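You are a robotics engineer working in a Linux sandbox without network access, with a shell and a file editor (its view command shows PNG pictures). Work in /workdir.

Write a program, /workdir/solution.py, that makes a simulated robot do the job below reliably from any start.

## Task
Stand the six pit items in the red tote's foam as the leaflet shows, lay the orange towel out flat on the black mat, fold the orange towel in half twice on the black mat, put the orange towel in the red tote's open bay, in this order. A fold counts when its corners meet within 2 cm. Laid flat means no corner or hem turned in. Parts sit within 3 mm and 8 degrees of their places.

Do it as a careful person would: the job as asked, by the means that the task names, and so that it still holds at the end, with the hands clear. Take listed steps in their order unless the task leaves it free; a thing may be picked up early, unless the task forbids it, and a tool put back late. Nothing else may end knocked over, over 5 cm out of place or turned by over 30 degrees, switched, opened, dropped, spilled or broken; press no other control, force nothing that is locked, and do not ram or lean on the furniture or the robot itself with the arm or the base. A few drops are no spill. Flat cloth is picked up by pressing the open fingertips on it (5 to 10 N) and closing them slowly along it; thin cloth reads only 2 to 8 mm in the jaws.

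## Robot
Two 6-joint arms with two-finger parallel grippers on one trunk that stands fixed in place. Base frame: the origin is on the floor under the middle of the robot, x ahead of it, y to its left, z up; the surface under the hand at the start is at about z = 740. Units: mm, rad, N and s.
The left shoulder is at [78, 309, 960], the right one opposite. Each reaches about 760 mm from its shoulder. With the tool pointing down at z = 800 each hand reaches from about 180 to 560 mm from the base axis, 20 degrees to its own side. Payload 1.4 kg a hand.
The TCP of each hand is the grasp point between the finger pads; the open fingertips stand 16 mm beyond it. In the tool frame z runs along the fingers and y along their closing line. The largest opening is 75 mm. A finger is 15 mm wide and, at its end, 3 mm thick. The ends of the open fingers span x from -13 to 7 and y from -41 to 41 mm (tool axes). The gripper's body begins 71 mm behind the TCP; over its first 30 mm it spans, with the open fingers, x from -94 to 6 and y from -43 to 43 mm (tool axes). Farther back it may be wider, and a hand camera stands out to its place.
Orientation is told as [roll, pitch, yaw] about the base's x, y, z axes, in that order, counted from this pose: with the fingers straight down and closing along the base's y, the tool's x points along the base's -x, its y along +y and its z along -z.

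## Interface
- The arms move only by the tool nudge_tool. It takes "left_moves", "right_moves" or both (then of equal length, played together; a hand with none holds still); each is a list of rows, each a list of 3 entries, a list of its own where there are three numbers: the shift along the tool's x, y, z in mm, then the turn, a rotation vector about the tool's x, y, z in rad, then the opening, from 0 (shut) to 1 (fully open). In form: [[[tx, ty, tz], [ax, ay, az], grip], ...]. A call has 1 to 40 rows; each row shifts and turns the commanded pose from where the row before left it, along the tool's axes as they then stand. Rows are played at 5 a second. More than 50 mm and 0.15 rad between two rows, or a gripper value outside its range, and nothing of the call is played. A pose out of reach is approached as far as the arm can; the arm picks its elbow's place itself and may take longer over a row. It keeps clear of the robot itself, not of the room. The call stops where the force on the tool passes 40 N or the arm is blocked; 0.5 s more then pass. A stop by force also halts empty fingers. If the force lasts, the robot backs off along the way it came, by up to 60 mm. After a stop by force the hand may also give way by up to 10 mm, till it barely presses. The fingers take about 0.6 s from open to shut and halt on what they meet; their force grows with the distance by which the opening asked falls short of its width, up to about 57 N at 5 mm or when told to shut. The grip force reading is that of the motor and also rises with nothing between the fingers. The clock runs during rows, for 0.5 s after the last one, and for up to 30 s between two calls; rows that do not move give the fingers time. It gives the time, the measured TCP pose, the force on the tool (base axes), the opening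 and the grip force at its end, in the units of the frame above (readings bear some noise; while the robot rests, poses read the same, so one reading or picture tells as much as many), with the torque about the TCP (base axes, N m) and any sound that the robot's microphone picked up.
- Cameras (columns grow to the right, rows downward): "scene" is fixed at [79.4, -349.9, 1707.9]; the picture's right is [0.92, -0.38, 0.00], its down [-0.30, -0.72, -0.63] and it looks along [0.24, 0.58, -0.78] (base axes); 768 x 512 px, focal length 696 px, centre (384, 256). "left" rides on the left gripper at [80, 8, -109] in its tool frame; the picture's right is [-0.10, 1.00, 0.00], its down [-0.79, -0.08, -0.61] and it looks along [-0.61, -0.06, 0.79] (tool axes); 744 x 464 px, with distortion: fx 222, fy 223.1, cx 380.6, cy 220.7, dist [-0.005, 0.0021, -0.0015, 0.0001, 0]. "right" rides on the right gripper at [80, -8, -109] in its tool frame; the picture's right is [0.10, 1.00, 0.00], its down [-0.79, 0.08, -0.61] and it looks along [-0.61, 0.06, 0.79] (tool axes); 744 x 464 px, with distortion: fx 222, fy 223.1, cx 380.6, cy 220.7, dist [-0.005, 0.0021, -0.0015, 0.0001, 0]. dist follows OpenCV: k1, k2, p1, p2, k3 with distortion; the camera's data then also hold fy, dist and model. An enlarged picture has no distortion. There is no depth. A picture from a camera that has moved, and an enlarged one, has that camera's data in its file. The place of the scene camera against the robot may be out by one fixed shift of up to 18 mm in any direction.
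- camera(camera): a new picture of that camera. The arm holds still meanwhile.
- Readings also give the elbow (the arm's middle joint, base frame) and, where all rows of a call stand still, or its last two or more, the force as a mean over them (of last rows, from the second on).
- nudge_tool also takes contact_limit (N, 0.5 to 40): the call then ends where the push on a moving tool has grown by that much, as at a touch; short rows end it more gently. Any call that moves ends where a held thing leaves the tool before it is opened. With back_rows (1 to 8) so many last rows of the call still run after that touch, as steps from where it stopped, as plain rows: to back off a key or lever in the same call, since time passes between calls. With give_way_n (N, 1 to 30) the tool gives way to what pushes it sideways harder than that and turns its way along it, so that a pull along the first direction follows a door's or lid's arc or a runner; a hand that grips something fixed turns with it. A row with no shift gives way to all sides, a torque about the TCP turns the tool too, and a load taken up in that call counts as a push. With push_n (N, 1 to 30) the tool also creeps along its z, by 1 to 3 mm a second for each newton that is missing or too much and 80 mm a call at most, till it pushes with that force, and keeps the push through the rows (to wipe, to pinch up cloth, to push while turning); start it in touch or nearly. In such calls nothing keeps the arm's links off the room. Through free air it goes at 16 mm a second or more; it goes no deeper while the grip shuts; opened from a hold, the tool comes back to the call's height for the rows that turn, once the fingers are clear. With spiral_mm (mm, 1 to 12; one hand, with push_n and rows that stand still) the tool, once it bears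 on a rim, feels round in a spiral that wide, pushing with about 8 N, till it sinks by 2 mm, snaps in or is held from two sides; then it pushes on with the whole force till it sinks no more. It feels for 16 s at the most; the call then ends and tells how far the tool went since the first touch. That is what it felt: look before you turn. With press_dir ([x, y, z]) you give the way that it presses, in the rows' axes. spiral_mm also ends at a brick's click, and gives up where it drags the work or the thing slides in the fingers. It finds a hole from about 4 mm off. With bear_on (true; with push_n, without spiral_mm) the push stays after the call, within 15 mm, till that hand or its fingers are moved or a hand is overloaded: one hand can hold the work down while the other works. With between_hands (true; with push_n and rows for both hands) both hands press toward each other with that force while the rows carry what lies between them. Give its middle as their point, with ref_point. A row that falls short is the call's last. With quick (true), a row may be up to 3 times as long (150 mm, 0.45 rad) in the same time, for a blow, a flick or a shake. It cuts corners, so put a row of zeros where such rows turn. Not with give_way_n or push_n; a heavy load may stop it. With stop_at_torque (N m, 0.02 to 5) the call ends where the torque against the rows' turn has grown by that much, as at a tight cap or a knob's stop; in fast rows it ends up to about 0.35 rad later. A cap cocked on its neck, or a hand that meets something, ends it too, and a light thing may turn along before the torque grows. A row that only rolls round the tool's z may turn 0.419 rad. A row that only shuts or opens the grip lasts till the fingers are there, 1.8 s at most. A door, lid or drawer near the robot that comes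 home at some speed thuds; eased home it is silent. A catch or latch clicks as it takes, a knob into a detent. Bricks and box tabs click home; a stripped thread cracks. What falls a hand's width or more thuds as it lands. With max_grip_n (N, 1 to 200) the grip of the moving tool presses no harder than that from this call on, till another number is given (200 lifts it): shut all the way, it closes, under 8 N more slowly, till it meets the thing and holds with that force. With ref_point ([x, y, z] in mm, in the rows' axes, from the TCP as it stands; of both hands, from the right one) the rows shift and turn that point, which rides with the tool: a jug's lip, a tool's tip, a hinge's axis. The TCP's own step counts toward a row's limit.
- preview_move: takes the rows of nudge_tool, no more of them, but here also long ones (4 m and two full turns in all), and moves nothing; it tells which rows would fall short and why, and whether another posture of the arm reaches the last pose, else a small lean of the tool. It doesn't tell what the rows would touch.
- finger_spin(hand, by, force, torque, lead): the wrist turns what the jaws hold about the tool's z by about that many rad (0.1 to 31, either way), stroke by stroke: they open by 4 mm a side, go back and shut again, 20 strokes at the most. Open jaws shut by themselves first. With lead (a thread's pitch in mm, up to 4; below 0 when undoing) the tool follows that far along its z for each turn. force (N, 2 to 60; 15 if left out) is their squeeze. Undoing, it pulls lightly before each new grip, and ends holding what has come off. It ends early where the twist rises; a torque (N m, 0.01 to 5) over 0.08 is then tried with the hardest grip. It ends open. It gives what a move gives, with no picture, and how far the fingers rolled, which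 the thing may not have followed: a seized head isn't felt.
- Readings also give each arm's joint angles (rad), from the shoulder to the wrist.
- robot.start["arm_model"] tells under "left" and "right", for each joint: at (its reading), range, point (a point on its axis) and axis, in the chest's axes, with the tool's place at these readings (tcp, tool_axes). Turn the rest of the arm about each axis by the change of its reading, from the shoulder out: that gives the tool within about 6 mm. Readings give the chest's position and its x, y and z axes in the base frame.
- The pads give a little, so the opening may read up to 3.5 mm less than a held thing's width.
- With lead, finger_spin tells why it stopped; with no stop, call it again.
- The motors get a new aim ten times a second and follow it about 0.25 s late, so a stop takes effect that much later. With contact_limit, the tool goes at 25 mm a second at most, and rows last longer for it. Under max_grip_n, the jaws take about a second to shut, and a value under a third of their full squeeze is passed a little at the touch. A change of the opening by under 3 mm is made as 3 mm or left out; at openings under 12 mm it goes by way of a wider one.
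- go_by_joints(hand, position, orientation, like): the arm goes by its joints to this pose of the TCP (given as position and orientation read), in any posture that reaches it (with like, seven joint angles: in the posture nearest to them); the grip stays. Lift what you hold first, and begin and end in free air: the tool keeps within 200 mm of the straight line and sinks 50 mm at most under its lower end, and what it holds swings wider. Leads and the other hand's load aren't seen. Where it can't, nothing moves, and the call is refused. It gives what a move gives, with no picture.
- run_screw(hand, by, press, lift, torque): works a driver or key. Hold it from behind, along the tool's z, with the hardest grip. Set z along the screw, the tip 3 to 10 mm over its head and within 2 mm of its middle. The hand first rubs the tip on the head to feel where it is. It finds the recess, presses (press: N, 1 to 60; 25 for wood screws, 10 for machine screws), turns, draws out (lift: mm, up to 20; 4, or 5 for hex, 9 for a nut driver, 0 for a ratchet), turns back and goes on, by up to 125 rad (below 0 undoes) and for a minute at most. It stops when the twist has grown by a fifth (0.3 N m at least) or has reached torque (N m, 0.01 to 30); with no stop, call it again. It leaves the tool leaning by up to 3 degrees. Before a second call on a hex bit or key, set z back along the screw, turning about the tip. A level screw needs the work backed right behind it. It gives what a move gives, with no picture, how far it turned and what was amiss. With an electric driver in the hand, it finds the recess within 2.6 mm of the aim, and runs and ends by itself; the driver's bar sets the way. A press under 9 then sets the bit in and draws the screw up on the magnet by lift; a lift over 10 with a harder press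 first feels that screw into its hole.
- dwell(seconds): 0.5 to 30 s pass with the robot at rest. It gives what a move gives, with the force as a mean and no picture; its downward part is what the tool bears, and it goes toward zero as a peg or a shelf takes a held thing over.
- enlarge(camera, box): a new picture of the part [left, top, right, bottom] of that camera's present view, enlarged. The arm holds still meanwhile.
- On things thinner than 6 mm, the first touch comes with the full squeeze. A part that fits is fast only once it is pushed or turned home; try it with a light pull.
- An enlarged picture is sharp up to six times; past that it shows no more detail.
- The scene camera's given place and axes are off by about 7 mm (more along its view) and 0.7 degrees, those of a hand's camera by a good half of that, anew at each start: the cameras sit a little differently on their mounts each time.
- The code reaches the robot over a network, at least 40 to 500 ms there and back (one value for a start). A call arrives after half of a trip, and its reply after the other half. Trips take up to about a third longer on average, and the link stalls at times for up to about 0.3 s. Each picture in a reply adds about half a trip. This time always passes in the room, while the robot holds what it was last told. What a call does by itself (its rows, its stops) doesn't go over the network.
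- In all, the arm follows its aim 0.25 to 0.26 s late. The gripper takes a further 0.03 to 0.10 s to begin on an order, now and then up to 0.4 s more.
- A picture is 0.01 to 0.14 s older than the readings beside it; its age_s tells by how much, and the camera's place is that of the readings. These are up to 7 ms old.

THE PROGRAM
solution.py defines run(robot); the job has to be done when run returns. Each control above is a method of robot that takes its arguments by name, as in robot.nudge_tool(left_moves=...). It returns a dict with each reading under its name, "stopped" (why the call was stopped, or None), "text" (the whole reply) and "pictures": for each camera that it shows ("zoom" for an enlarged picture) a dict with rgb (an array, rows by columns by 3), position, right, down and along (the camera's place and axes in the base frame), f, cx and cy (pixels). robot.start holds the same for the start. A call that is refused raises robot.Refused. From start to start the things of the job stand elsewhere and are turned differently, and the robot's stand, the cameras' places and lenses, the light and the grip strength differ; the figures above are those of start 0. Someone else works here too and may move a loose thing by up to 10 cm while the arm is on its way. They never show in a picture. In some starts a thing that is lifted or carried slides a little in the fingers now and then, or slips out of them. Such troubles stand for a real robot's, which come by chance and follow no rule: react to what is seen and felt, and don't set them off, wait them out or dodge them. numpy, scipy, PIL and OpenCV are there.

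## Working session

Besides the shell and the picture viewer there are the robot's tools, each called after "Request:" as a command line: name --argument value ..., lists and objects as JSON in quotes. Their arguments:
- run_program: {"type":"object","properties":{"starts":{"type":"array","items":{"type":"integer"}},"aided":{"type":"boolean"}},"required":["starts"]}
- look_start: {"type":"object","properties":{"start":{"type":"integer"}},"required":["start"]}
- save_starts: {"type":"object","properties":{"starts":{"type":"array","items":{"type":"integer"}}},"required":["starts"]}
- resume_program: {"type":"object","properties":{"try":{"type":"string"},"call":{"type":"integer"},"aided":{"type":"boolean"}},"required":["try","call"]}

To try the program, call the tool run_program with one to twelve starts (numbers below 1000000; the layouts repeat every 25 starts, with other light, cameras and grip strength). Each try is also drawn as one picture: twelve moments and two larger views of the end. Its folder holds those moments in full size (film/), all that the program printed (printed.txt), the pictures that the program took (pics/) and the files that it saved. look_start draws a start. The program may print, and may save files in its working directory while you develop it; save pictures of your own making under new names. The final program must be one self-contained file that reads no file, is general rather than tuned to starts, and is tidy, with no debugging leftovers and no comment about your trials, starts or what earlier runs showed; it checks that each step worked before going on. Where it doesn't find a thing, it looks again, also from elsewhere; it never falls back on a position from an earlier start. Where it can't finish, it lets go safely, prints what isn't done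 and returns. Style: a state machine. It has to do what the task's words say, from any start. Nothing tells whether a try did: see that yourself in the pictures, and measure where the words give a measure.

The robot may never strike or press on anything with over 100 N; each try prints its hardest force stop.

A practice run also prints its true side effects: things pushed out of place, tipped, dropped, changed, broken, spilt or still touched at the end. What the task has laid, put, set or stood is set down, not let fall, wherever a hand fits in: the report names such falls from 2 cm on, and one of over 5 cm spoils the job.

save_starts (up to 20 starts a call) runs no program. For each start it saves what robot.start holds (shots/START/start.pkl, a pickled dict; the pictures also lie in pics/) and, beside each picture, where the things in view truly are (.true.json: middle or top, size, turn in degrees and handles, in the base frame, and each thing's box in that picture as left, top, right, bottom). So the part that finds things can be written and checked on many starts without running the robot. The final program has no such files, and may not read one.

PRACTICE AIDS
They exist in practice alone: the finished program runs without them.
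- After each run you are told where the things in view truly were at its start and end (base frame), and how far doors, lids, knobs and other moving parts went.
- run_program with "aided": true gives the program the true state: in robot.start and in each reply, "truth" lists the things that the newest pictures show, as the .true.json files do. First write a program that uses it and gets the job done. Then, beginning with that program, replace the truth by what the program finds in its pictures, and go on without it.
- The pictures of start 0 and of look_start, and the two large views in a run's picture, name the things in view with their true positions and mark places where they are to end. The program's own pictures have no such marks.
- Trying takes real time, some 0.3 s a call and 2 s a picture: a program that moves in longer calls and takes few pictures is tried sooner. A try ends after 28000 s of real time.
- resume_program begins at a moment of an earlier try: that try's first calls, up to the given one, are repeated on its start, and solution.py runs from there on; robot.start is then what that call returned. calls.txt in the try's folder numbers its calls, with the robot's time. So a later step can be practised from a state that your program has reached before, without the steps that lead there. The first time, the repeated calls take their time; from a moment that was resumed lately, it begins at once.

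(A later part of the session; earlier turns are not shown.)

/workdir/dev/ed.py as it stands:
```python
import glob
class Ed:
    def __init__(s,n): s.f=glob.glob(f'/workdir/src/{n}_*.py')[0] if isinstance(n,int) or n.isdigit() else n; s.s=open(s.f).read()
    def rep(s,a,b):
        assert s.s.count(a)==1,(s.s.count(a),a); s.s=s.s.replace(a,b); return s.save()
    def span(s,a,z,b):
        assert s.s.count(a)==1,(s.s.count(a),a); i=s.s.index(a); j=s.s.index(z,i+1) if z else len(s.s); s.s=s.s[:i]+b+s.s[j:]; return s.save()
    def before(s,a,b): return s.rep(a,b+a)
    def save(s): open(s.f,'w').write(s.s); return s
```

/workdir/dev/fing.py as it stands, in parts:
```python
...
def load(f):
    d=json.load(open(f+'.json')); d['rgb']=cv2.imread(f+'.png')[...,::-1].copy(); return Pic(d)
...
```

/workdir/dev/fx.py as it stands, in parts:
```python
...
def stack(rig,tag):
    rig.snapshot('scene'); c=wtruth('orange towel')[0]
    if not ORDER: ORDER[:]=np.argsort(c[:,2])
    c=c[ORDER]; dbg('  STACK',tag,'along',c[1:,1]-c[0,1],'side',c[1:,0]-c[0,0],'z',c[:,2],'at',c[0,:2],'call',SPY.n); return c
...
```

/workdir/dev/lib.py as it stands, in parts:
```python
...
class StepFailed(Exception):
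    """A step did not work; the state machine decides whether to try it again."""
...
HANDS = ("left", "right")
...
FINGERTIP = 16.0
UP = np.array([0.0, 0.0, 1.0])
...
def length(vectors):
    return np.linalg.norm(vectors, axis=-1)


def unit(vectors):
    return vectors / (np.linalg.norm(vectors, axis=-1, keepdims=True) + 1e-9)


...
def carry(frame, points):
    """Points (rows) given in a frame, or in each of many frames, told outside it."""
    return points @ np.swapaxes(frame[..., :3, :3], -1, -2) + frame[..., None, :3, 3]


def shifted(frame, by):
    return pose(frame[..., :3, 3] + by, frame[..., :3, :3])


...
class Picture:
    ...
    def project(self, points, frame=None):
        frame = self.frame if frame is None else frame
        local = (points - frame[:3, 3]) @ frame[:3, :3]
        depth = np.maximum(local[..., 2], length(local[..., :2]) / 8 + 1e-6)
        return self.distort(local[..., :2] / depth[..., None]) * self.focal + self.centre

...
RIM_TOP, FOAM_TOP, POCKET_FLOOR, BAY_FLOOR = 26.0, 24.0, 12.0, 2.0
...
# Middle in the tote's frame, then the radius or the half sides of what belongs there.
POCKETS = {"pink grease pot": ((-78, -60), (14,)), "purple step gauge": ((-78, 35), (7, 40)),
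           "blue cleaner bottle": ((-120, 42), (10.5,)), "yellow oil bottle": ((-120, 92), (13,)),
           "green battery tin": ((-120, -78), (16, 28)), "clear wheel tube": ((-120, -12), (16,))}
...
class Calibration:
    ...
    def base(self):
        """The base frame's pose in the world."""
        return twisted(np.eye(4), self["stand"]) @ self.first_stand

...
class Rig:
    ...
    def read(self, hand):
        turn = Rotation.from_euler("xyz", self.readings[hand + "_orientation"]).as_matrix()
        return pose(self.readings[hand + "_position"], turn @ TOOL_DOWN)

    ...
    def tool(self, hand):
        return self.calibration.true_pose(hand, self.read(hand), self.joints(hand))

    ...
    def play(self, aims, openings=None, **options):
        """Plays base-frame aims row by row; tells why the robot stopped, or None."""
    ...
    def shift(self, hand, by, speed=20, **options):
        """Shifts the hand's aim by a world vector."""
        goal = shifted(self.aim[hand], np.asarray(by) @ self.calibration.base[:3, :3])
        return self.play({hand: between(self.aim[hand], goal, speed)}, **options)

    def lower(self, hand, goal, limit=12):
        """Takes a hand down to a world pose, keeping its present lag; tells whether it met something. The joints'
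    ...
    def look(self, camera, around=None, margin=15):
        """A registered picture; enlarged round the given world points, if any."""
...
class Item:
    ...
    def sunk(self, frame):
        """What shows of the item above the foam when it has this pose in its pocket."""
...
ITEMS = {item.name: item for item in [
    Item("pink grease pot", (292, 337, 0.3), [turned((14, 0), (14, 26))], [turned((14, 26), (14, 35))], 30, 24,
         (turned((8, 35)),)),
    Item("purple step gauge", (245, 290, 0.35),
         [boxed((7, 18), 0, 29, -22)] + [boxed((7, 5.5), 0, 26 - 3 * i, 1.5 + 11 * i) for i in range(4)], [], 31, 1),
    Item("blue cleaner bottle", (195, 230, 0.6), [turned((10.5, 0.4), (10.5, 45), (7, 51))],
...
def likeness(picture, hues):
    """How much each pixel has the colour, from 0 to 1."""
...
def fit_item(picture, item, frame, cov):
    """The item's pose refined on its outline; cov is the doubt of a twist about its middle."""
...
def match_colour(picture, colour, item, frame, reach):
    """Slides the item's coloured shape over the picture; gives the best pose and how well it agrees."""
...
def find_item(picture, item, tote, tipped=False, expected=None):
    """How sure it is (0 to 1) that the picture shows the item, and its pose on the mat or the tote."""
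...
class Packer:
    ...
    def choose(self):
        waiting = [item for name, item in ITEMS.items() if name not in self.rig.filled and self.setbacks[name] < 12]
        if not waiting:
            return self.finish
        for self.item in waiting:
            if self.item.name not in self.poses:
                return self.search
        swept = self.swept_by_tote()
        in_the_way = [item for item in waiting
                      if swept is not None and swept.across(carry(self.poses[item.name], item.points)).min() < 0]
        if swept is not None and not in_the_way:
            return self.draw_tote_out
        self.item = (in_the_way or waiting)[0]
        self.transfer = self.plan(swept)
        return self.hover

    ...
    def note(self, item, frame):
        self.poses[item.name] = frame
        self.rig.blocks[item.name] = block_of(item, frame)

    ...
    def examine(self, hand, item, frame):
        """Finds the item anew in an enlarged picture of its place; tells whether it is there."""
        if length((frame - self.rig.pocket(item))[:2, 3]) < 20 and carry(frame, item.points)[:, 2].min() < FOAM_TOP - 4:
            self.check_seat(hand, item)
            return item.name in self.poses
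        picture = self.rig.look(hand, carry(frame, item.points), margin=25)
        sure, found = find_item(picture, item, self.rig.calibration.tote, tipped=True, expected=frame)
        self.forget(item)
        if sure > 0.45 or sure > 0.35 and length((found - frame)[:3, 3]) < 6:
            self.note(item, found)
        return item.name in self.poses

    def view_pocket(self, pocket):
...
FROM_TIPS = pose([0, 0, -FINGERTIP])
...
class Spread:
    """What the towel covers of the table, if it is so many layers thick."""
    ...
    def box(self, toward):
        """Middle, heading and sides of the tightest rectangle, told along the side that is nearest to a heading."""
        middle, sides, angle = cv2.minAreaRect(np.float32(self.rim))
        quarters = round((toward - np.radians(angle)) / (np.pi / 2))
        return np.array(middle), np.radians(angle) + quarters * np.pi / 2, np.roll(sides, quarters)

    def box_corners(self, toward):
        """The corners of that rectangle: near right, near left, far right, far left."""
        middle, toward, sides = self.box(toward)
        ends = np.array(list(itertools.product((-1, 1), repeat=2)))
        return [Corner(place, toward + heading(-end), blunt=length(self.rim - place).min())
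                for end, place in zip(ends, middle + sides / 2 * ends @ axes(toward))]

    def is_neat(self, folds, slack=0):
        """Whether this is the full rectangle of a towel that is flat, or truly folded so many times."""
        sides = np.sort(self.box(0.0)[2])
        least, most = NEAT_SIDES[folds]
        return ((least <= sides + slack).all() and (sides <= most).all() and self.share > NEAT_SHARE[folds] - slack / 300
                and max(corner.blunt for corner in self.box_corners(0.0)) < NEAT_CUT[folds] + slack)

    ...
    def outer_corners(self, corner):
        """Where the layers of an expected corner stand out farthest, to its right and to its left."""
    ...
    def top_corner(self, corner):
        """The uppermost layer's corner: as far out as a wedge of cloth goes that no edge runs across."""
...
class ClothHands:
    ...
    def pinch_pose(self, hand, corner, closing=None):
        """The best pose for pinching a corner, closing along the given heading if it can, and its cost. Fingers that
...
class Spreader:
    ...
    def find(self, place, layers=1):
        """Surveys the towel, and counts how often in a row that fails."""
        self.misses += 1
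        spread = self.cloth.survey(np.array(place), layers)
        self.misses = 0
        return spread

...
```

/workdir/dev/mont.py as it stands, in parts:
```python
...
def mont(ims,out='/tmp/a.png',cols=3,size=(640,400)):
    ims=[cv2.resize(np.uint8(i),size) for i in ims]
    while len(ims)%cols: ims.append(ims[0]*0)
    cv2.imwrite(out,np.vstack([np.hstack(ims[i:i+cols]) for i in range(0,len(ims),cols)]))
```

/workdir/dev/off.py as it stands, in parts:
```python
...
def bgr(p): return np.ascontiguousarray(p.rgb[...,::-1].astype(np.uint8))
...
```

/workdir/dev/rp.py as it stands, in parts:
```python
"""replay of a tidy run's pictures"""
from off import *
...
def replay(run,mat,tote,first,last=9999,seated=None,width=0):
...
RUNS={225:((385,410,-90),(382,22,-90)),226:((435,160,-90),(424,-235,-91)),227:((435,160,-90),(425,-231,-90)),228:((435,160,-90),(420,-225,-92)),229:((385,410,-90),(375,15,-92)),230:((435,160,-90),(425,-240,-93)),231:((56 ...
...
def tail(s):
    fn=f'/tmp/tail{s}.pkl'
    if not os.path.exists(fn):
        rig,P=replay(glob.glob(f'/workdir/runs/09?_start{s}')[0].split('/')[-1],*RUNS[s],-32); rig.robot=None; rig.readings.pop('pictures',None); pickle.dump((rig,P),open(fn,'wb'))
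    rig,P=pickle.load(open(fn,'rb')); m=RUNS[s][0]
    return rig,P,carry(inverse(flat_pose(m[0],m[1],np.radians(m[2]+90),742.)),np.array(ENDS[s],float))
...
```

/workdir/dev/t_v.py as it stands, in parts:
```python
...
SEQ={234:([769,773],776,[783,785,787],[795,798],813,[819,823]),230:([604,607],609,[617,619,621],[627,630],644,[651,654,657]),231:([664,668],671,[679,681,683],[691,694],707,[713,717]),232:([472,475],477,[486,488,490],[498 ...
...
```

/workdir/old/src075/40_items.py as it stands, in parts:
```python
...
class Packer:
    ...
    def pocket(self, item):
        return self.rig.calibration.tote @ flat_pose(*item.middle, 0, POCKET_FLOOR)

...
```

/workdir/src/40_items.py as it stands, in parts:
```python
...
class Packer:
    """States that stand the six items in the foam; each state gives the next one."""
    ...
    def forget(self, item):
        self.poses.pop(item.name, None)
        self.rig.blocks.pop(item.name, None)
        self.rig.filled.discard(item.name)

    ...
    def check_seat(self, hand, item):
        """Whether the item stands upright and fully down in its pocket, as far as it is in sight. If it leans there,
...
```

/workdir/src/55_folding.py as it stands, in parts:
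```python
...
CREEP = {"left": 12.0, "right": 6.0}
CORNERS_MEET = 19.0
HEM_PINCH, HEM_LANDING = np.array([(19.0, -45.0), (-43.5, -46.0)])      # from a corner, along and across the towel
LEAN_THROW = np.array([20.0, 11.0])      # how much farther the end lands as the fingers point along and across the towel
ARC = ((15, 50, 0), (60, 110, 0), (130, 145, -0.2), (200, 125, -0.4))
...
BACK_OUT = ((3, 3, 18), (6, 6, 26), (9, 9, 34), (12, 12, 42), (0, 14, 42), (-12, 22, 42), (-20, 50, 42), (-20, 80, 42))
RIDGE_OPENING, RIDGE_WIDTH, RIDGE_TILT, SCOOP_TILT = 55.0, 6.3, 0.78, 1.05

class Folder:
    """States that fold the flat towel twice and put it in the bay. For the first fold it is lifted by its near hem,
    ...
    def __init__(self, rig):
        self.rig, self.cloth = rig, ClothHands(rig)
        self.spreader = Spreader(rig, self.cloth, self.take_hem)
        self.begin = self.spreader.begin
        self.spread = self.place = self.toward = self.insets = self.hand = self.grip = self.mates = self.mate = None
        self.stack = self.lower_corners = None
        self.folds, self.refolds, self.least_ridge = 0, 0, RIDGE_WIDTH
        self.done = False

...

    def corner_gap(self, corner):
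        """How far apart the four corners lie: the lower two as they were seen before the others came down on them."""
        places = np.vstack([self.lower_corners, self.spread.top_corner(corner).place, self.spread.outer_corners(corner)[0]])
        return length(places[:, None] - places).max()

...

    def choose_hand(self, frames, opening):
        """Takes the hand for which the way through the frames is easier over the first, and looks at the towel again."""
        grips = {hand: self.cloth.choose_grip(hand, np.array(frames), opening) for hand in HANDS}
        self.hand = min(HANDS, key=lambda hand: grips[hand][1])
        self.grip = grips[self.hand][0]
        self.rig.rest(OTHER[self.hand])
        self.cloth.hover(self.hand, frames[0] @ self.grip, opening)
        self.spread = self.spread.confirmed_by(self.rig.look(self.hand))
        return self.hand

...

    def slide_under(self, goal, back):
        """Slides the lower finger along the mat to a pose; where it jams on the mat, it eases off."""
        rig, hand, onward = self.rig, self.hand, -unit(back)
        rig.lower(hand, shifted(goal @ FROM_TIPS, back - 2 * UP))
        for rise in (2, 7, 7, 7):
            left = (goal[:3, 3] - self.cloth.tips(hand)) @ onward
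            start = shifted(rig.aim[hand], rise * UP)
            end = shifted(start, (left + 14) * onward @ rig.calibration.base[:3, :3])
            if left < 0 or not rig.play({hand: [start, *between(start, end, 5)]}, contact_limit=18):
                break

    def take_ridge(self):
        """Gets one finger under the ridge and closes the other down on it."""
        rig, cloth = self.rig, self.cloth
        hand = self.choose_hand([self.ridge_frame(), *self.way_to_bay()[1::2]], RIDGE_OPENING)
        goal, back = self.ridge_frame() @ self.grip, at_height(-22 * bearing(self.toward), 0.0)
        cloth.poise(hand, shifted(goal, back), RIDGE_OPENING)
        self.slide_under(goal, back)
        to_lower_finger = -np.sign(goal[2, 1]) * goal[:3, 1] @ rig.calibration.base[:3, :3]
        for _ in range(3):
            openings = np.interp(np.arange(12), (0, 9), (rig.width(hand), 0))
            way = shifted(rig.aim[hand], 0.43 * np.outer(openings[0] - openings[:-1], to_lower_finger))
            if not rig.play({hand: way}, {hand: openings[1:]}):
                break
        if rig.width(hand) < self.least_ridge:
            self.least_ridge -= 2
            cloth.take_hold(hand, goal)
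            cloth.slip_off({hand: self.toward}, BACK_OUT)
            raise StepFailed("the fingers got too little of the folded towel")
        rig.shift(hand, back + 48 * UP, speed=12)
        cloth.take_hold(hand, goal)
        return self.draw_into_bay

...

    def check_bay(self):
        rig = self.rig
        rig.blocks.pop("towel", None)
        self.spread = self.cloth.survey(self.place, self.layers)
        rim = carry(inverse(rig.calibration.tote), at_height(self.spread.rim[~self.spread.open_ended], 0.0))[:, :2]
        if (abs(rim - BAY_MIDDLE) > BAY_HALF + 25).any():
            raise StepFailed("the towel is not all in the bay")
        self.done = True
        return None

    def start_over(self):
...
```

View /tmp/a.png

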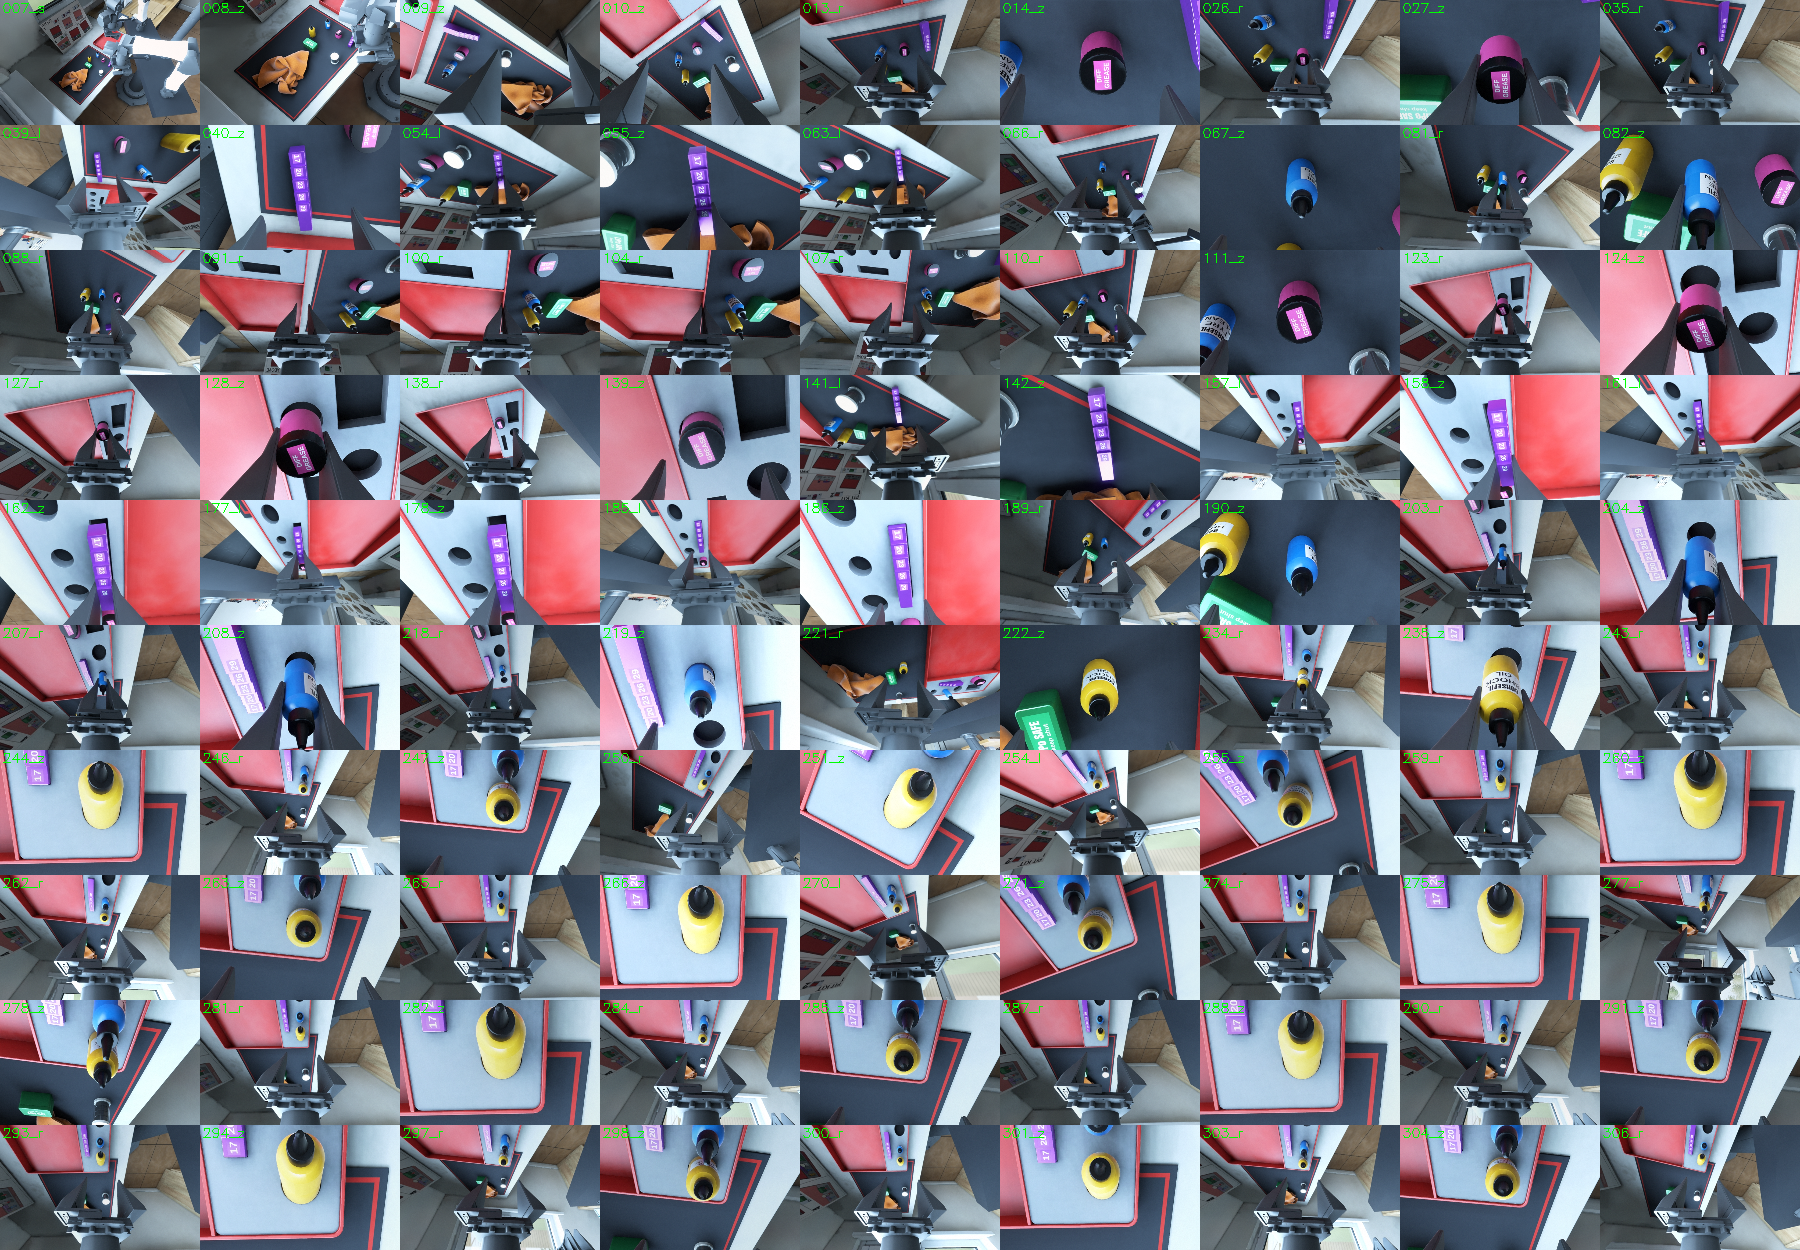

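```bash
cd /workdir; sed -n '/^def likeness/,/^def towel_pixels/p' src/35_finding.py; sed -n '/    def plan(self/,$p' src/40_items.py
```

```text
def likeness(picture, hues):
    """How much each pixel has the colour, from 0 to 1."""
    hue, saturation, value = cv2.split(cv2.cvtColor(cv2.GaussianBlur(picture.rgb, (0, 0), 0.8), cv2.COLOR_RGB2HSV))
    if not hues:
        mat = picture.project(at_height(np.random.default_rng(0).uniform(-1, 1, (3000, 2)) * MAT_HALF, 0.0))
        mat = picture.sample(value, mat)[picture.shows(mat)]
        dark = np.percentile(mat, 35) if len(mat) > 20 else 50
        return np.float32(np.clip((value * (1 - saturation) - dark) / (20 + 1.2 * dark) - 0.3, 0, 1) * (saturation < 0.4))
    first, last, least = hues
    return np.float32(((hue > first) & (hue < last)) * np.clip((saturation - least) / 0.12 + 0.5, 0, 1)
                      * np.clip(saturation * value / 10 - 0.8, 0, 1))


def silhouette(picture, item, frame):
    """Points of the item on its visible outline, and the outline's normals in the picture."""
    parts = item.coloured + item.dark
    hulls = []
    for part in parts:
        pixels = picture.project(carry(frame, part))
        order = cv2.convexHull(np.float32(pixels), returnPoints=False).ravel()
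        order = np.r_[order, order[0]]
        hulls.append((part[order], pixels[order], unit(np.diff(pixels[order], axis=0))[:, ::-1] * [1, -1]))
    ranges = [length(carry(frame, part).mean(0) - picture.eye) for part in parts]
    spacing = max(3.0, 2.5 * picture.focal[0] / ranges[0])
    points, normals = [], []
    for i, (corners, pixels, outward) in enumerate(hulls):
        way = np.r_[0, np.cumsum(length(np.diff(pixels, axis=0)))]
        stops = np.arange(spacing / 2, way[-1], spacing)
        local = np.column_stack([np.interp(stops, way, column) for column in corners.T])
        at = picture.project(carry(frame, local))
        seen = picture.shows(at)
        for j, (_, other, other_outward) in enumerate(hulls):
            if j != i and (ranges[j] < ranges[i] or not item.dark):
                seen &= np.sum((at[:, None] - other[:-1]) * other_outward, -1).max(1) > 0.5
        points.append(local[seen])
        normals.append(outward[np.searchsorted(way, stops) - 1][seen])
    return np.vstack(points), np.vstack(normals)


def fit_item(picture, item, frame, cov):
    """The item's pose refined on its outline; cov is the doubt of a twist about its middle."""
    middle = frame @ pose([0, 0, item.height / 2])

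    def moved(change):
        return twisted(middle, change) @ pose([0, 0, -item.height / 2])

    def edges_at(change):
        points, normals = silhouette(picture, item, moved(change))
        noise = max(1.0, 0.3 * picture.focal[0] / length(middle[:3, 3] - picture.eye))
        return [Edges(lambda d: picture.project(carry(moved(d), points)), normals,
                      lambda *where: any_step(picture, *where), noise)]

    fit = fit_edges(edges_at, cov)
    return moved(fit.change), fit


def colour_spots(picture, colour, z, size):
    """Places in the work area, at height z, that stand out by the colour; the clearest first."""
    cell = 3.0
    grid = np.stack(np.meshgrid(*(np.arange(a - 45, b + 45, cell) for a, b in zip(WORK_LOW, WORK_HIGH))), -1)
    pixels = picture.project(at_height(grid, z))
    view = np.float32(picture.sample(colour, pixels) * picture.shows(pixels))
    spots = cv2.GaussianBlur(view, (0, 0), size / cell / 4) - cv2.GaussianBlur(view, (0, 0), size / cell / 1.6)
    peaks = (spots == cv2.dilate(spots, np.ones((15, 15)))) & (spots > 0.08)
    peaks &= ((grid > WORK_LOW) & (grid < WORK_HIGH)).all(-1)
    return grid[peaks][np.argsort(-spots[peaks])]


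def match_colour(picture, colour, item, frame, reach):
    """Slides the item's coloured shape over the picture; gives the best pose and how well it agrees."""
    middle = carry(frame, np.vstack(item.coloured)).mean(0)
    at = picture.project(middle)
    step = max(1.0, picture.focal[0] / max(picture.depth(middle), 40))
    parts = [(carry(frame, part), i >= len(item.dark)) for i, part in enumerate([*item.dark, *item.coloured, *item.labels])]
    half = int(min(abs(picture.project(carry(frame, item.points)) - at).max() / step, 90)) + 5
    shape = np.zeros((2 * half + 1,) * 2, np.uint8)
    for points, coloured in sorted(parts, key=lambda part: -length(part[0].mean(0) - picture.eye)):
        corners = np.int32(((picture.project(points) - at) / step + half) * 16)
        cv2.fillConvexPoly(shape, cv2.convexHull(corners), int(coloured), shift=4)
    rim = cv2.dilate(shape, np.ones((9, 9))) - shape
    pixels = at + step * (np.moveaxis(np.indices((2 * (half + reach) + 1,) * 2)[::-1], 0, -1) - half - reach)
    window = picture.sample(colour, pixels)
    glare = (picture.sample(picture.rgb, pixels).max(-1) > 240) & (window < 0.5)
    seen = np.float32(picture.shows(pixels) & ~glare)
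    window *= seen
    inside, around, area = (cv2.matchTemplate(image, np.float32(mask), cv2.TM_CCORR)
                            for image, mask in ((window, shape), (window, rim), (seen, shape)))
    agreement = inside / (0.6 * area + 0.4 * shape.sum() + 1.5 * around + 1)
    best = np.unravel_index(agreement.argmax(), agreement.shape)
    found = picture.on_plane(at + step * (np.array(best[::-1]) - reach), middle[2])
    return agreement[best], shifted(frame, found - middle)


def ground_height(tote, place):
    """Height of the surface under a place: mat, foam or bay."""
    local = carry(inverse(tote), at_height(place, 0.0)[None])[0, :2]
    if (abs(local - FOAM_MIDDLE) < FOAM_HALF + 3).all():
        return FOAM_TOP
    return BAY_FLOOR if (abs(local) < TOTE_HALF).all() else 0.0


def find_item(picture, item, tote, tipped=False, expected=None):
    """How sure it is (0 to 1) that the picture shows the item, and its pose on the mat or the tote."""
    colour = likeness(picture, item.hues)
    matches = []
    for face, (rest, span) in enumerate(item.resting_poses(tipped)):
        heights = carry(rest, np.vstack(item.coloured))[:, 2]
        spots = colour_spots(picture, colour, heights.mean() if item.hues else heights.max() - 2, 30)
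        for spot in spots[:3 if item.hues else 8]:
            tries = [match_colour(picture, colour, item, flat_pose(*spot, yaw, ground_height(tote, spot)) @ rest, 28)
                     for yaw in np.arange(0, span - 0.1, np.radians(10))]
            _, frame = max(tries, key=lambda match: match[0])
            for yaw in np.arange(0, span - 0.1, np.pi):
                either_way = frame @ inverse(rest) @ flat_pose(0, 0, yaw) @ rest
                matches.append((match_colour(picture, colour, item, either_way, 14), 0.85 if face else 1.0))
    matches = sorted(matches, key=lambda match: -match[0][0] * match[1])[:4 + 2 * tipped]
    if expected is not None:
        matches.append(((match_colour(picture, colour, item, expected, 3)[0], expected), 1.0))
    found = [(0.0, None)]
    for (agreement, frame), likely in matches:
        if agreement > 0.2 and ((WORK_LOW - 40 < frame[:2, 3]) & (frame[:2, 3] < WORK_HIGH + 40)).all():
            frame, fit = fit_item(picture, item, frame, np.diag(np.square([0.003, 0.003, 0.08, 2.5, 2.5, 0.3])))
            found.append((likely * agreement ** 0.4 * fit.share ** 0.6, frame))
    return max(found, key=lambda match: match[0])


def towel_pixels(picture):
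    def plan(self, barred):
        """The first transfer of the cheapest chain that ends in the pocket, or else off the barred area."""
        item, start = self.item, self.poses[self.item.name]
        grasps, widths, _ = grasps_of(item)
        stops = [(start[None], PICK_PLAY), (self.rig.pocket(item)[None], RELEASE_PLAY)]
        for enough in (2.5, NEVER / 2):
            frames = np.concatenate([part for part, _ in stops])
            costs, turns = np.stack([np.concatenate([self.grasp_costs(hand, *stop) for stop in stops], 1)
                                     for hand in HANDS], 2)
            costs += min(0.3 * int(self.setbacks[item.name]), 1.5) * self.chance.random(costs.shape)
            costs[1] += 2 * np.arccos(-grasps[0, :, 2, 2]) ** 2
            to_go = np.where(np.arange(len(frames)) == 1, 0.0, NEVER)
            for _ in range(3):
                to_go[2:] = (costs[2:] + (costs + to_go[:, None, None]).min(0)).min((1, 2)) + 1.0
            if barred is not None:
                to_go[1], to_go[2:] = NEVER, length(frames[2:, :3, 3] - start[:3, 3]) / 300
            total = costs[0] + costs + to_go[:, None, None]
            end, hand, kind = np.unravel_index(total.argmin(), total.shape)
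            if total.min() < enough:
                taken, put = (grasps[int(turns[i, hand, kind]), kind] for i in (0, end))
                return Transfer(HANDS[hand], taken, widths[kind], start, frames[end] @ put @ inverse(taken), end == 1)
            stops.append((self.relay_poses(item, start[2, 2] < 0.9, barred), PICK_PLAY))
        if self.rig.obstacles()["trunk"].across(carry(self.rig.pocket(item), item.points)).min() < 10:
            self.cramped = [item]
        if self.setbacks[item.name] >= 2:
            del self.poses[item.name]
        raise StepFailed(f"no grasp takes the {item.name} to its pocket")

    def hold(self, grasp):
        self.transfer.grasp = grasp
        self.rig.load[self.transfer.hand] = carry(inverse(grasp), self.item.points[::4])

    def check_hold(self):
        if self.rig.width(self.transfer.hand) < self.transfer.width - 8:
            raise StepFailed(f"the {self.item.name} slipped")

    def look_in_hand(self):
        """Measures how the item sits between the fingers; tells whether the camera also made out where it is."""
        rig, item, hand = self.rig, self.item, self.transfer.hand
        self.check_hold()
        locked = rig.look(hand).locked
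        points = carry(rig.tool(hand) @ inverse(self.transfer.grasp), item.points[item.points[:, 2] < 53])
        picture = rig.look(hand, np.vstack([points, points - 15 * UP]), margin=22)
        tool = rig.tool(hand)
        axes = np.kron(np.eye(2), tool[:3, :3])

        def refit(frame, slid):
            doubt = [0.012, 0.05 * slid, 0.012, 2 * slid, 0.7, 2 * slid]
            return fit_item(picture, item, frame, axes @ np.diag(np.square(doubt)) @ axes.T)

        believed = tool @ inverse(self.transfer.grasp)
        (frame, fit), (slid_frame, slid_fit) = refit(believed, 1), refit(refit(believed, 4)[0], 1)
        if slid_fit.matched > 1.1 * fit.matched and slid_fit.share > fit.share:
            frame, fit = slid_frame, slid_fit
        if fit.share > 0.4:
            self.hold(inverse(frame) @ tool)
        return locked or picture.locked

    def end_tool(self, above=0.0):
        end = self.transfer.end
        if self.transfer.into_pocket:
            end = like_turn(self.item, self.rig.pocket(self.item), end)
        return shifted(end @ self.transfer.grasp, above * UP)

    def height_left(self):
        return (self.rig.tool(self.transfer.hand) - self.end_tool())[2, 3]

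    def tote_shift(self):
        """The least shift of the tote that brings the cramped pockets out from under the robot's shoulder plate."""
        shifts = np.array([(0, 0, 0)] + [(TOTE_ROOM_X, y, 0) for y in range(-30, 160, 2)], float)
        points = np.vstack([carry(self.tote_home @ flat_pose(*item.middle, 0), item.points) for item in self.cramped])
        room = self.rig.obstacles()["trunk"].across(points + shifts[:, None]).min(1)
        return shifts[np.argmax(np.minimum(room, 10) - 0.02 * length(shifts) - 8 * (length(shifts) > 45))]

    def swept_by_tote(self):
        """The area that has to be free for drawing the tote out; None if it can stay where it is."""
        if not self.cramped or not (self.drawn_out or self.tote_shift().any()):
            return None
        return Block(shifted(self.tote_home, self.tote_shift()), tuple(TOTE_HALF + 18), RIM_TOP)

    def drag_tote(self, goal, lift):
        """Slides the tote to a pose by a grip on its rim, which is lifted a little to get it onto the mat."""
        rig = self.rig
        grasps = np.array([pose([x, TOTE_HALF[1] - 1.5, RIM_TOP], tool_turn(azimuth, lean))
                           for x in range(-30, 100, 15) for azimuth in (0, np.pi) for lean in (-0.25, 0, 0.25, 0.5)])
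        costs = np.array([rig.pose_costs(hand, np.array([rig.calibration.tote, goal])[:, None] @ grasps, 26, ("rim",))
                          for hand in HANDS]).sum(1) + abs(grasps[:, 0, 3] + 15) / 100
        side, best = np.unravel_index(costs.argmin(), costs.shape)
        if costs.min() >= NEVER:
            raise StepFailed("no hand reaches the tote's rim")
        hand = HANDS[side]
        rig.go(hand, shifted(rig.calibration.tote @ grasps[best], 40 * UP), opening=26)
        rig.look(hand)
        tool = rig.calibration.tote @ grasps[best]
        rig.settle(hand, shifted(tool, 28 * UP), within=3, tries=3)
        if rig.lower(hand, tool):
            raise StepFailed("the fingers met something on their way down to the rim")
        rig.settle(hand, tool, within=1.5, tries=3)
        rig.grip(hand, 0, rows=3, max_grip_n=ITEM_GRIP_N)
        grasp = inverse(rig.calibration.tote) @ rig.tool(hand)
        rig.shift(hand, 2.7 * lift * UP, speed=6)
        for height in (lift, 0):
            blocked = rig.lower(hand, shifted(goal @ grasp, height * UP), limit=20)
            if not blocked:
                rig.settle(hand, shifted(goal @ grasp, height * UP), within=2.5, tries=1)
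            tote = rig.tool(hand) @ inverse(grasp)
            rig.calibration.move_tote([*tote[:2, 3], heading(tote[:, 0])])
            rig.look(hand)
            grasp = inverse(shifted(rig.calibration.tote, tote[2, 3] * UP)) @ rig.tool(hand)
            if blocked:
                break
        rig.let_go(hand)
        rig.calibration.loosen("tote", [3, 3, 0.02])
        rig.look(hand)
        if length((rig.calibration.tote - goal)[:2, 3]) > 9:
            raise StepFailed("the tote did not follow")
```

```bash
cd /workdir/dev; sed -n 36,43p ../src/40_items.py; cat > t_y.py <<'EOF'
from rp import *
fn='/tmp/y234.pkl'
if not os.path.exists(fn):
    rig,P=replay('092_start234',RUNS[234][0],(308+55,-265+55,-135),185,335,seated=['pink grease pot','purple step gauge','blue cleaner bottle'],width=75); rig.robot=None; rig.readings.pop('pictures'); pickle.dump((rig,P),open(fn,'wb'))
rig,P=pickle.load(open(fn,'rb')); K=Packer(rig); it=ITEMS['yellow oil bottle']; seat=rig.pocket(it); print(rig.calibration['tote']); last=None; ims=[]
d=lambda f:'foot %s axis %s'%((f-seat)[:3,3].round(1),np.degrees(f[:2,2]).round(0))
for n,p in P.items():
    if n<243 or not p.zoom: continue
    rig.look=lambda *a,**k:p; ok=K.check_seat(p.camera,it); f=K.poses.get(it.name); s=''
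    if last is not None:
        fr,fit=fit_item(p,it.sunk(last),last,np.diag(np.square([0.03,0.03,0.02,1.5,1.5,1.5]))); s='| refit %.2f %d '%(fit.share,fit.matched)+d(fr)+' col %.2f'%match_colour(p,likeness(p,it.hues),it.sunk(last),last,3)[0]
    print(n,p.locked,ok,f is not None and d(f),s)
    if f is not None: last=f
    if n in(244,247,255,263) or n>300:
        im=bgr(p)
        for px in p.project(carry(last,it.points)): cv2.circle(im,tuple(np.int32(px).tolist()),2,(255,0,0),-1)
        cv2.putText(im,str(n),(5,30),0,1,(0,255,0),2); ims.append(im)
    K.forget(it)
mont(ims,cols=4,size=(446,278))
EOF
python3 t_y.py
```

```text
def leaning_poses(item, seat):
    """Poses in which the item leans on the rim of its pocket."""
    pivot = pose([0, 0, FOAM_TOP - POCKET_FLOOR])
    turns = from_rotvec(np.vstack([at_height(tilt * ring(8), 0.0) for tilt in (0.25, 0.55, 0.85)]))
    frames = seat @ pivot @ pose(np.zeros(3), turns) @ inverse(pivot)
    return shifted(frames, np.outer(POCKET_FLOOR - carry(frames, item.points)[..., 2].min(1), UP))


[  21.88651844 -296.92922718    0.01845089]
244 True False foot [-0.3  2.1  6.6] axis [ -0. -23.] 
247 True False False | refit 0.81 60 foot [-0.1  2.1  6.3] axis [  0. -23.] col 0.50
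251 True False foot [-0.1  2.1  6.9] axis [ -0. -23.] | refit 0.83 70 foot [-0.   2.1  7.2] axis [ -0. -23.] col 0.32
255 True False False | refit 0.71 59 foot [0.1 2.  6.2] axis [ -0. -23.] col 0.51
260 True False foot [-0.1  2.   7. ] axis [ -0. -23.] | refit 0.82 67 foot [-0.1  2.   7.1] axis [ -0. -23.] col 0.49
263 True False False | refit 0.78 56 foot [-0.   2.3  6.1] axis [ -0. -23.] col 0.44
266 True False foot [-0.   2.1  6.7] axis [ -0. -23.] | refit 0.78 67 foot [-0.1  2.1  7. ] axis [ -0. -23.] col 0.38
271 True False foot [2.5 4.4 5.1] axis [ -2. -25.] | refit 0.71 59 foot [0.1 1.9 6.3] axis [ -0. -23.] col 0.50
275 True False foot [0.  2.3 6.6] axis [ -0. -23.] | refit 0.78 66 foot [-0.   2.6  6.6] axis [ -0. -24.] col 0.34
278 True False foot [0.2 2.  6.9] axis [ -0. -24.] | refit 0.82 55 foot [0.1 1.6 6.7] axis [ -0. -24.] col 0.38
282 True False foot [-0.1  2.1  6.8] axis [ -0. -23.] | refit 0.80 69 foot [-0.1  2.1  7. ] axis [ -0. -23.] col 0.33
285 True False False | refit 0.84 62 foot [-0.   1.7  6.6] axis [ -0. -23.] col 0.49
288 True False foot [-0.1  2.2  6.5] axis [ -0. -23.] | refit 0.76 65 foot [-0.1  2.2  6.7] axis [ -0. -23.] col 0.27
291 True False foot [0.1 1.9 5.3] axis [ -0. -23.] | refit 0.80 59 foot [0.  1.7 6.5] axis [ -0. -23.] col 0.48
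294 True False foot [-0.1  2.2  6.4] axis [ -0. -23.] | refit 0.80 68 foot [-0.2  2.4  6.9] axis [ -0. -24.] col 0.39
298 True False False | refit 0.75 57 foot [-0.1  1.5  6.4] axis [ -0. -23.] col 0.51
301 True False foot [-0.1  2.5  5.9] axis [ -0. -23.] | refit 0.87 66 foot [-0.1  2.3  6.3] axis [ -0. -23.] col 0.43
304 True False False | refit 0.77 57 foot [0.  1.5 6.4] axis [ -0. -23.] col 0.51
307 True False foot [-0.1  2.   6.6] axis [ -0. -23.] | refit 0.80 69 foot [-0.1  2.2  6.9] axis [ -0. -23.] col 0.23
310 True False False | refit 0.76 55 foot [-0.1  2.1  6.1] axis [  0. -23.] col 0.57
313 True False foot [-0.1  2.1  6.4] axis [ -0. -23.] | refit 0.80 69 foot [-0.2  2.   6.8] axis [ -0. -23.] col 0.42
318 True False foot [-0.1  1.7  6. ] axis [  0. -22.] | refit 0.83 63 foot [-0.1  1.9  6.4] axis [  0. -23.] col 0.23
332 True False False | refit 0.30 26 foot [-1.5  3.   9.3] axis [ -2. -27.] col 0.45
```

View /tmp/a.png

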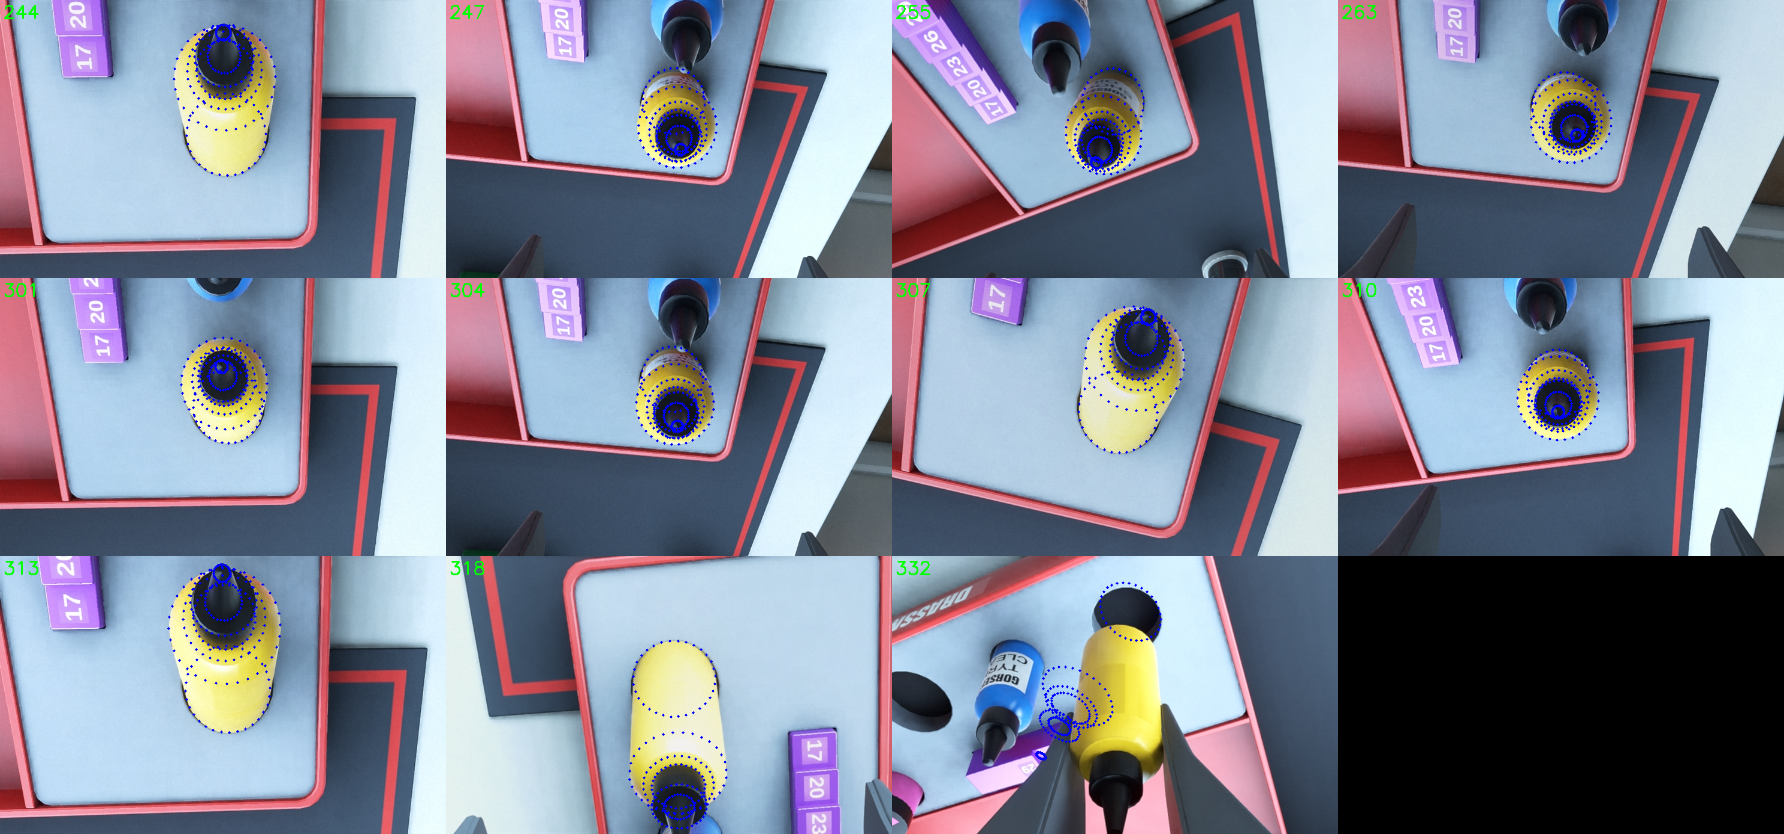

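```bash
cd /workdir/dev; cat > e93.py <<'EOF'
from ed import Ed
e=Ed(40)
e.span("""        if length((frame - self.rig.pocket(item))[:2, 3]) < 20""","        sure, found = find_item(",'''        picture = self.rig.look(hand, carry(frame, item.points), margin=25)
        if length((frame - self.rig.pocket(item))[:2, 3]) < 20 and carry(frame, item.points)[:, 2].min() < FOAM_TOP - 4:
            found, fit = fit_item(picture, item.sunk(frame), frame, np.diag(np.square([0.03, 0.03, 0.02, 1.5, 1.5, 1.5])))
            if not self.check_seat(hand, item) and fit.share > 0.55:
                self.note(item, found)
            return item.name in self.poses
''')
e.rep("self.setbacks[name] < 12]","self.setbacks[name] < 18]")
e=Ed(55)
e.rep("55.0, 6.3, 0.78","55.0, 7.2, 0.78")
e.rep("CORNERS_MEET = 19.0\n","CORNERS_MEET = 19.0\nNO_PLACES = np.zeros((0, 2))\n")
e.rep("        self.stack = self.lower_corners = None\n","        self.stack, self.lower_corners = None, NO_PLACES\n")
e.span("    def corner_gap(self","    def choose_hand(self",'''    def corner_excess(self, corner):
        """By how much the four corners lie too far apart: the lower two as they were seen before the others came down
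        on them. What stands out at the side is seen at a slant, and has some play."""
        at_end, at_side = self.spread.outer_corners(corner)
        places = np.vstack([self.lower_corners, self.spread.top_corner(corner).place, at_end])
        gap = max(length(places[:, None] - places).max(), length(places - at_side).max() - 6)
        return gap - CORNERS_MEET - 1.5 * self.refolds

    def reject_fold(self, corner):
        self.stack, self.refolds, self.folds = (corner, self.layers), self.refolds + self.folds - 1, 0
        raise StepFailed("the corners of the fold do not meet")

    def check_folds(self):
        """Checks the outline, and after the second fold the corners too."""
        self.spread = self.spreader.find(self.place, self.layers)
        self.place, self.toward, _ = self.spread.box(np.pi / 2)
        corner = self.spread.box_corners(self.toward)[3]
        apart = self.folds == 2 and self.corner_excess(corner) > 0
        self.lower_corners = NO_PLACES
        if apart or not self.spread.is_neat(self.folds):
            self.reject_fold(corner)
        return self.take_ridge if self.folds == 2 else self.take_end

''')
e.span("    def slide_under(self","    def take_ridge(self",'''    def slide_under(self, goal, back):
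        """Slides the lower finger along the mat to a pose, step by step: it is pressed down where it lifts off, and
        eased where it jams."""
        rig, hand, onward = self.rig, self.hand, -unit(back)
        finger = [0, -np.sign(goal[2, 1]) * RIDGE_OPENING / 2, FINGERTIP, 1]

        def lag():
            return onward @ rig.calibration.base[:3, :3] @ (rig.aim[hand] - rig.read(hand))[:3, 3]

        rig.lower(hand, shifted(goal @ FROM_TIPS, back - 2 * UP))
        level, first_lag = min((rig.tool(hand) @ finger)[2], 4) + 0.5, lag()
        step, rise = 7, 1.5
        for _ in range(12):
            rig.shift(hand, step * onward + rise * UP, speed=4)
            place, behind = (rig.tool(hand) @ finger)[:3], lag() - first_lag
            if (place - (goal @ FROM_TIPS @ finger)[:3]) @ onward > 0:
                break
            if behind > 14:
                step, rise = np.clip(26 - behind, 0, 7), min(0.6 * (behind - 13), 5)
            else:
                lift = np.clip(place[2] - level, 0, 3)
                step, rise = 7 - 1.5 * lift, -1.5 * lift

''')
e.rep('''    def check_bay(self):
''','''    def check_bay(self):
        """Checks that the towel is in the bay and, unless glare hides the uppermost, that its corners still meet."""
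''')
e.rep('''        self.done = True
        return None
''','''        corner = self.spread.box_corners(np.pi / 2)[3]
        if 2 < self.corner_excess(corner) < 40:
            self.reject_fold(corner)
        self.done = True
        return None
''')
EOF
python3 e93.py; python3 build.py; grep -n "lower_corners" ../src/55_folding.py; cat > t_v4.py <<'EOF'
from t_v import *
for s in sorted(SEQ):
    rig,P,E=tail(s); F=Folder(rig); F.folds=2; F.cloth.survey=lambda *a:Spread([P[n] for n in SEQ[s][5]],4)
    try: F.check_bay(); r='ok'
    except StepFailed as e:
        c=F.stack[0]; r=str(e)+str([(h,F.cloth.pinch_pose(h,c)[1].round(1)) for h in HANDS])
    print(s,r)
EOF
python3 t_v4.py; timeout 250 python3 t_mk2.py 087_start126 1 2 2>&1 | tail -12 | cut -c1-200; python3 - <<'EOF'
from rp import *
rig,P=pickle.load(open('/tmp/y234.pkl','rb')); K=Packer(rig); it=ITEMS['yellow oil bottle']
rig.look=lambda *a,**k:P[244]; K.check_seat('right',it); rig.look=lambda *a,**k:P[247]; print(K.examine('right',it,K.poses[it.name]))
EOF
```

```text
30:        self.stack, self.lower_corners = None, NO_PLACES
110:        places = np.vstack([self.lower_corners, self.spread.top_corner(corner).place, at_end])
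124:        self.lower_corners = NO_PLACES
168:            lower_corners = Spread([rig.look(hand)], self.layers).outer_corners(self.mate)
169:            self.mate = replace(self.mate, place=lower_corners.mean(0))
175:        self.place, self.folds, self.lower_corners = self.mate.place - [95, 65] @ axes(self.toward), 2, lower_corners
225 ok
226 ok
227 ok
228 ok
229 ok
230 ok
231 ok
232 ok
233 ok
234 the corners of the fold do not meet[('left', np.float64(0.3)), ('right', np.float64(0.0))]
235 ok
236 the corners of the fold do not meet[('left', np.float64(0.0)), ('right', np.float64(0.0))]
['check_folds', '<the corners of the fold do not meet>', 'recover', 'start_over', 'trail', 'inspect']
['check_folds', '<the corners of the fold do not meet>', 'recover', 'start_over', 'trail', 'inspect']
['check_folds', '<the corners of the fold do not meet>', 'recover', 'start_over', 'trail', 'inspect']
['check_folds', '<the corners of the fold do not meet>', 'recover', 'start_over', 'trail', 'inspect']
['check_folds', 'take_ridge', '<the fingers got too little of the folded towel>', 'recover', 'check_folds']
['check_folds', '<the corners of the fold do not meet>', 'recover', 'start_over', 'trail']
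True
```

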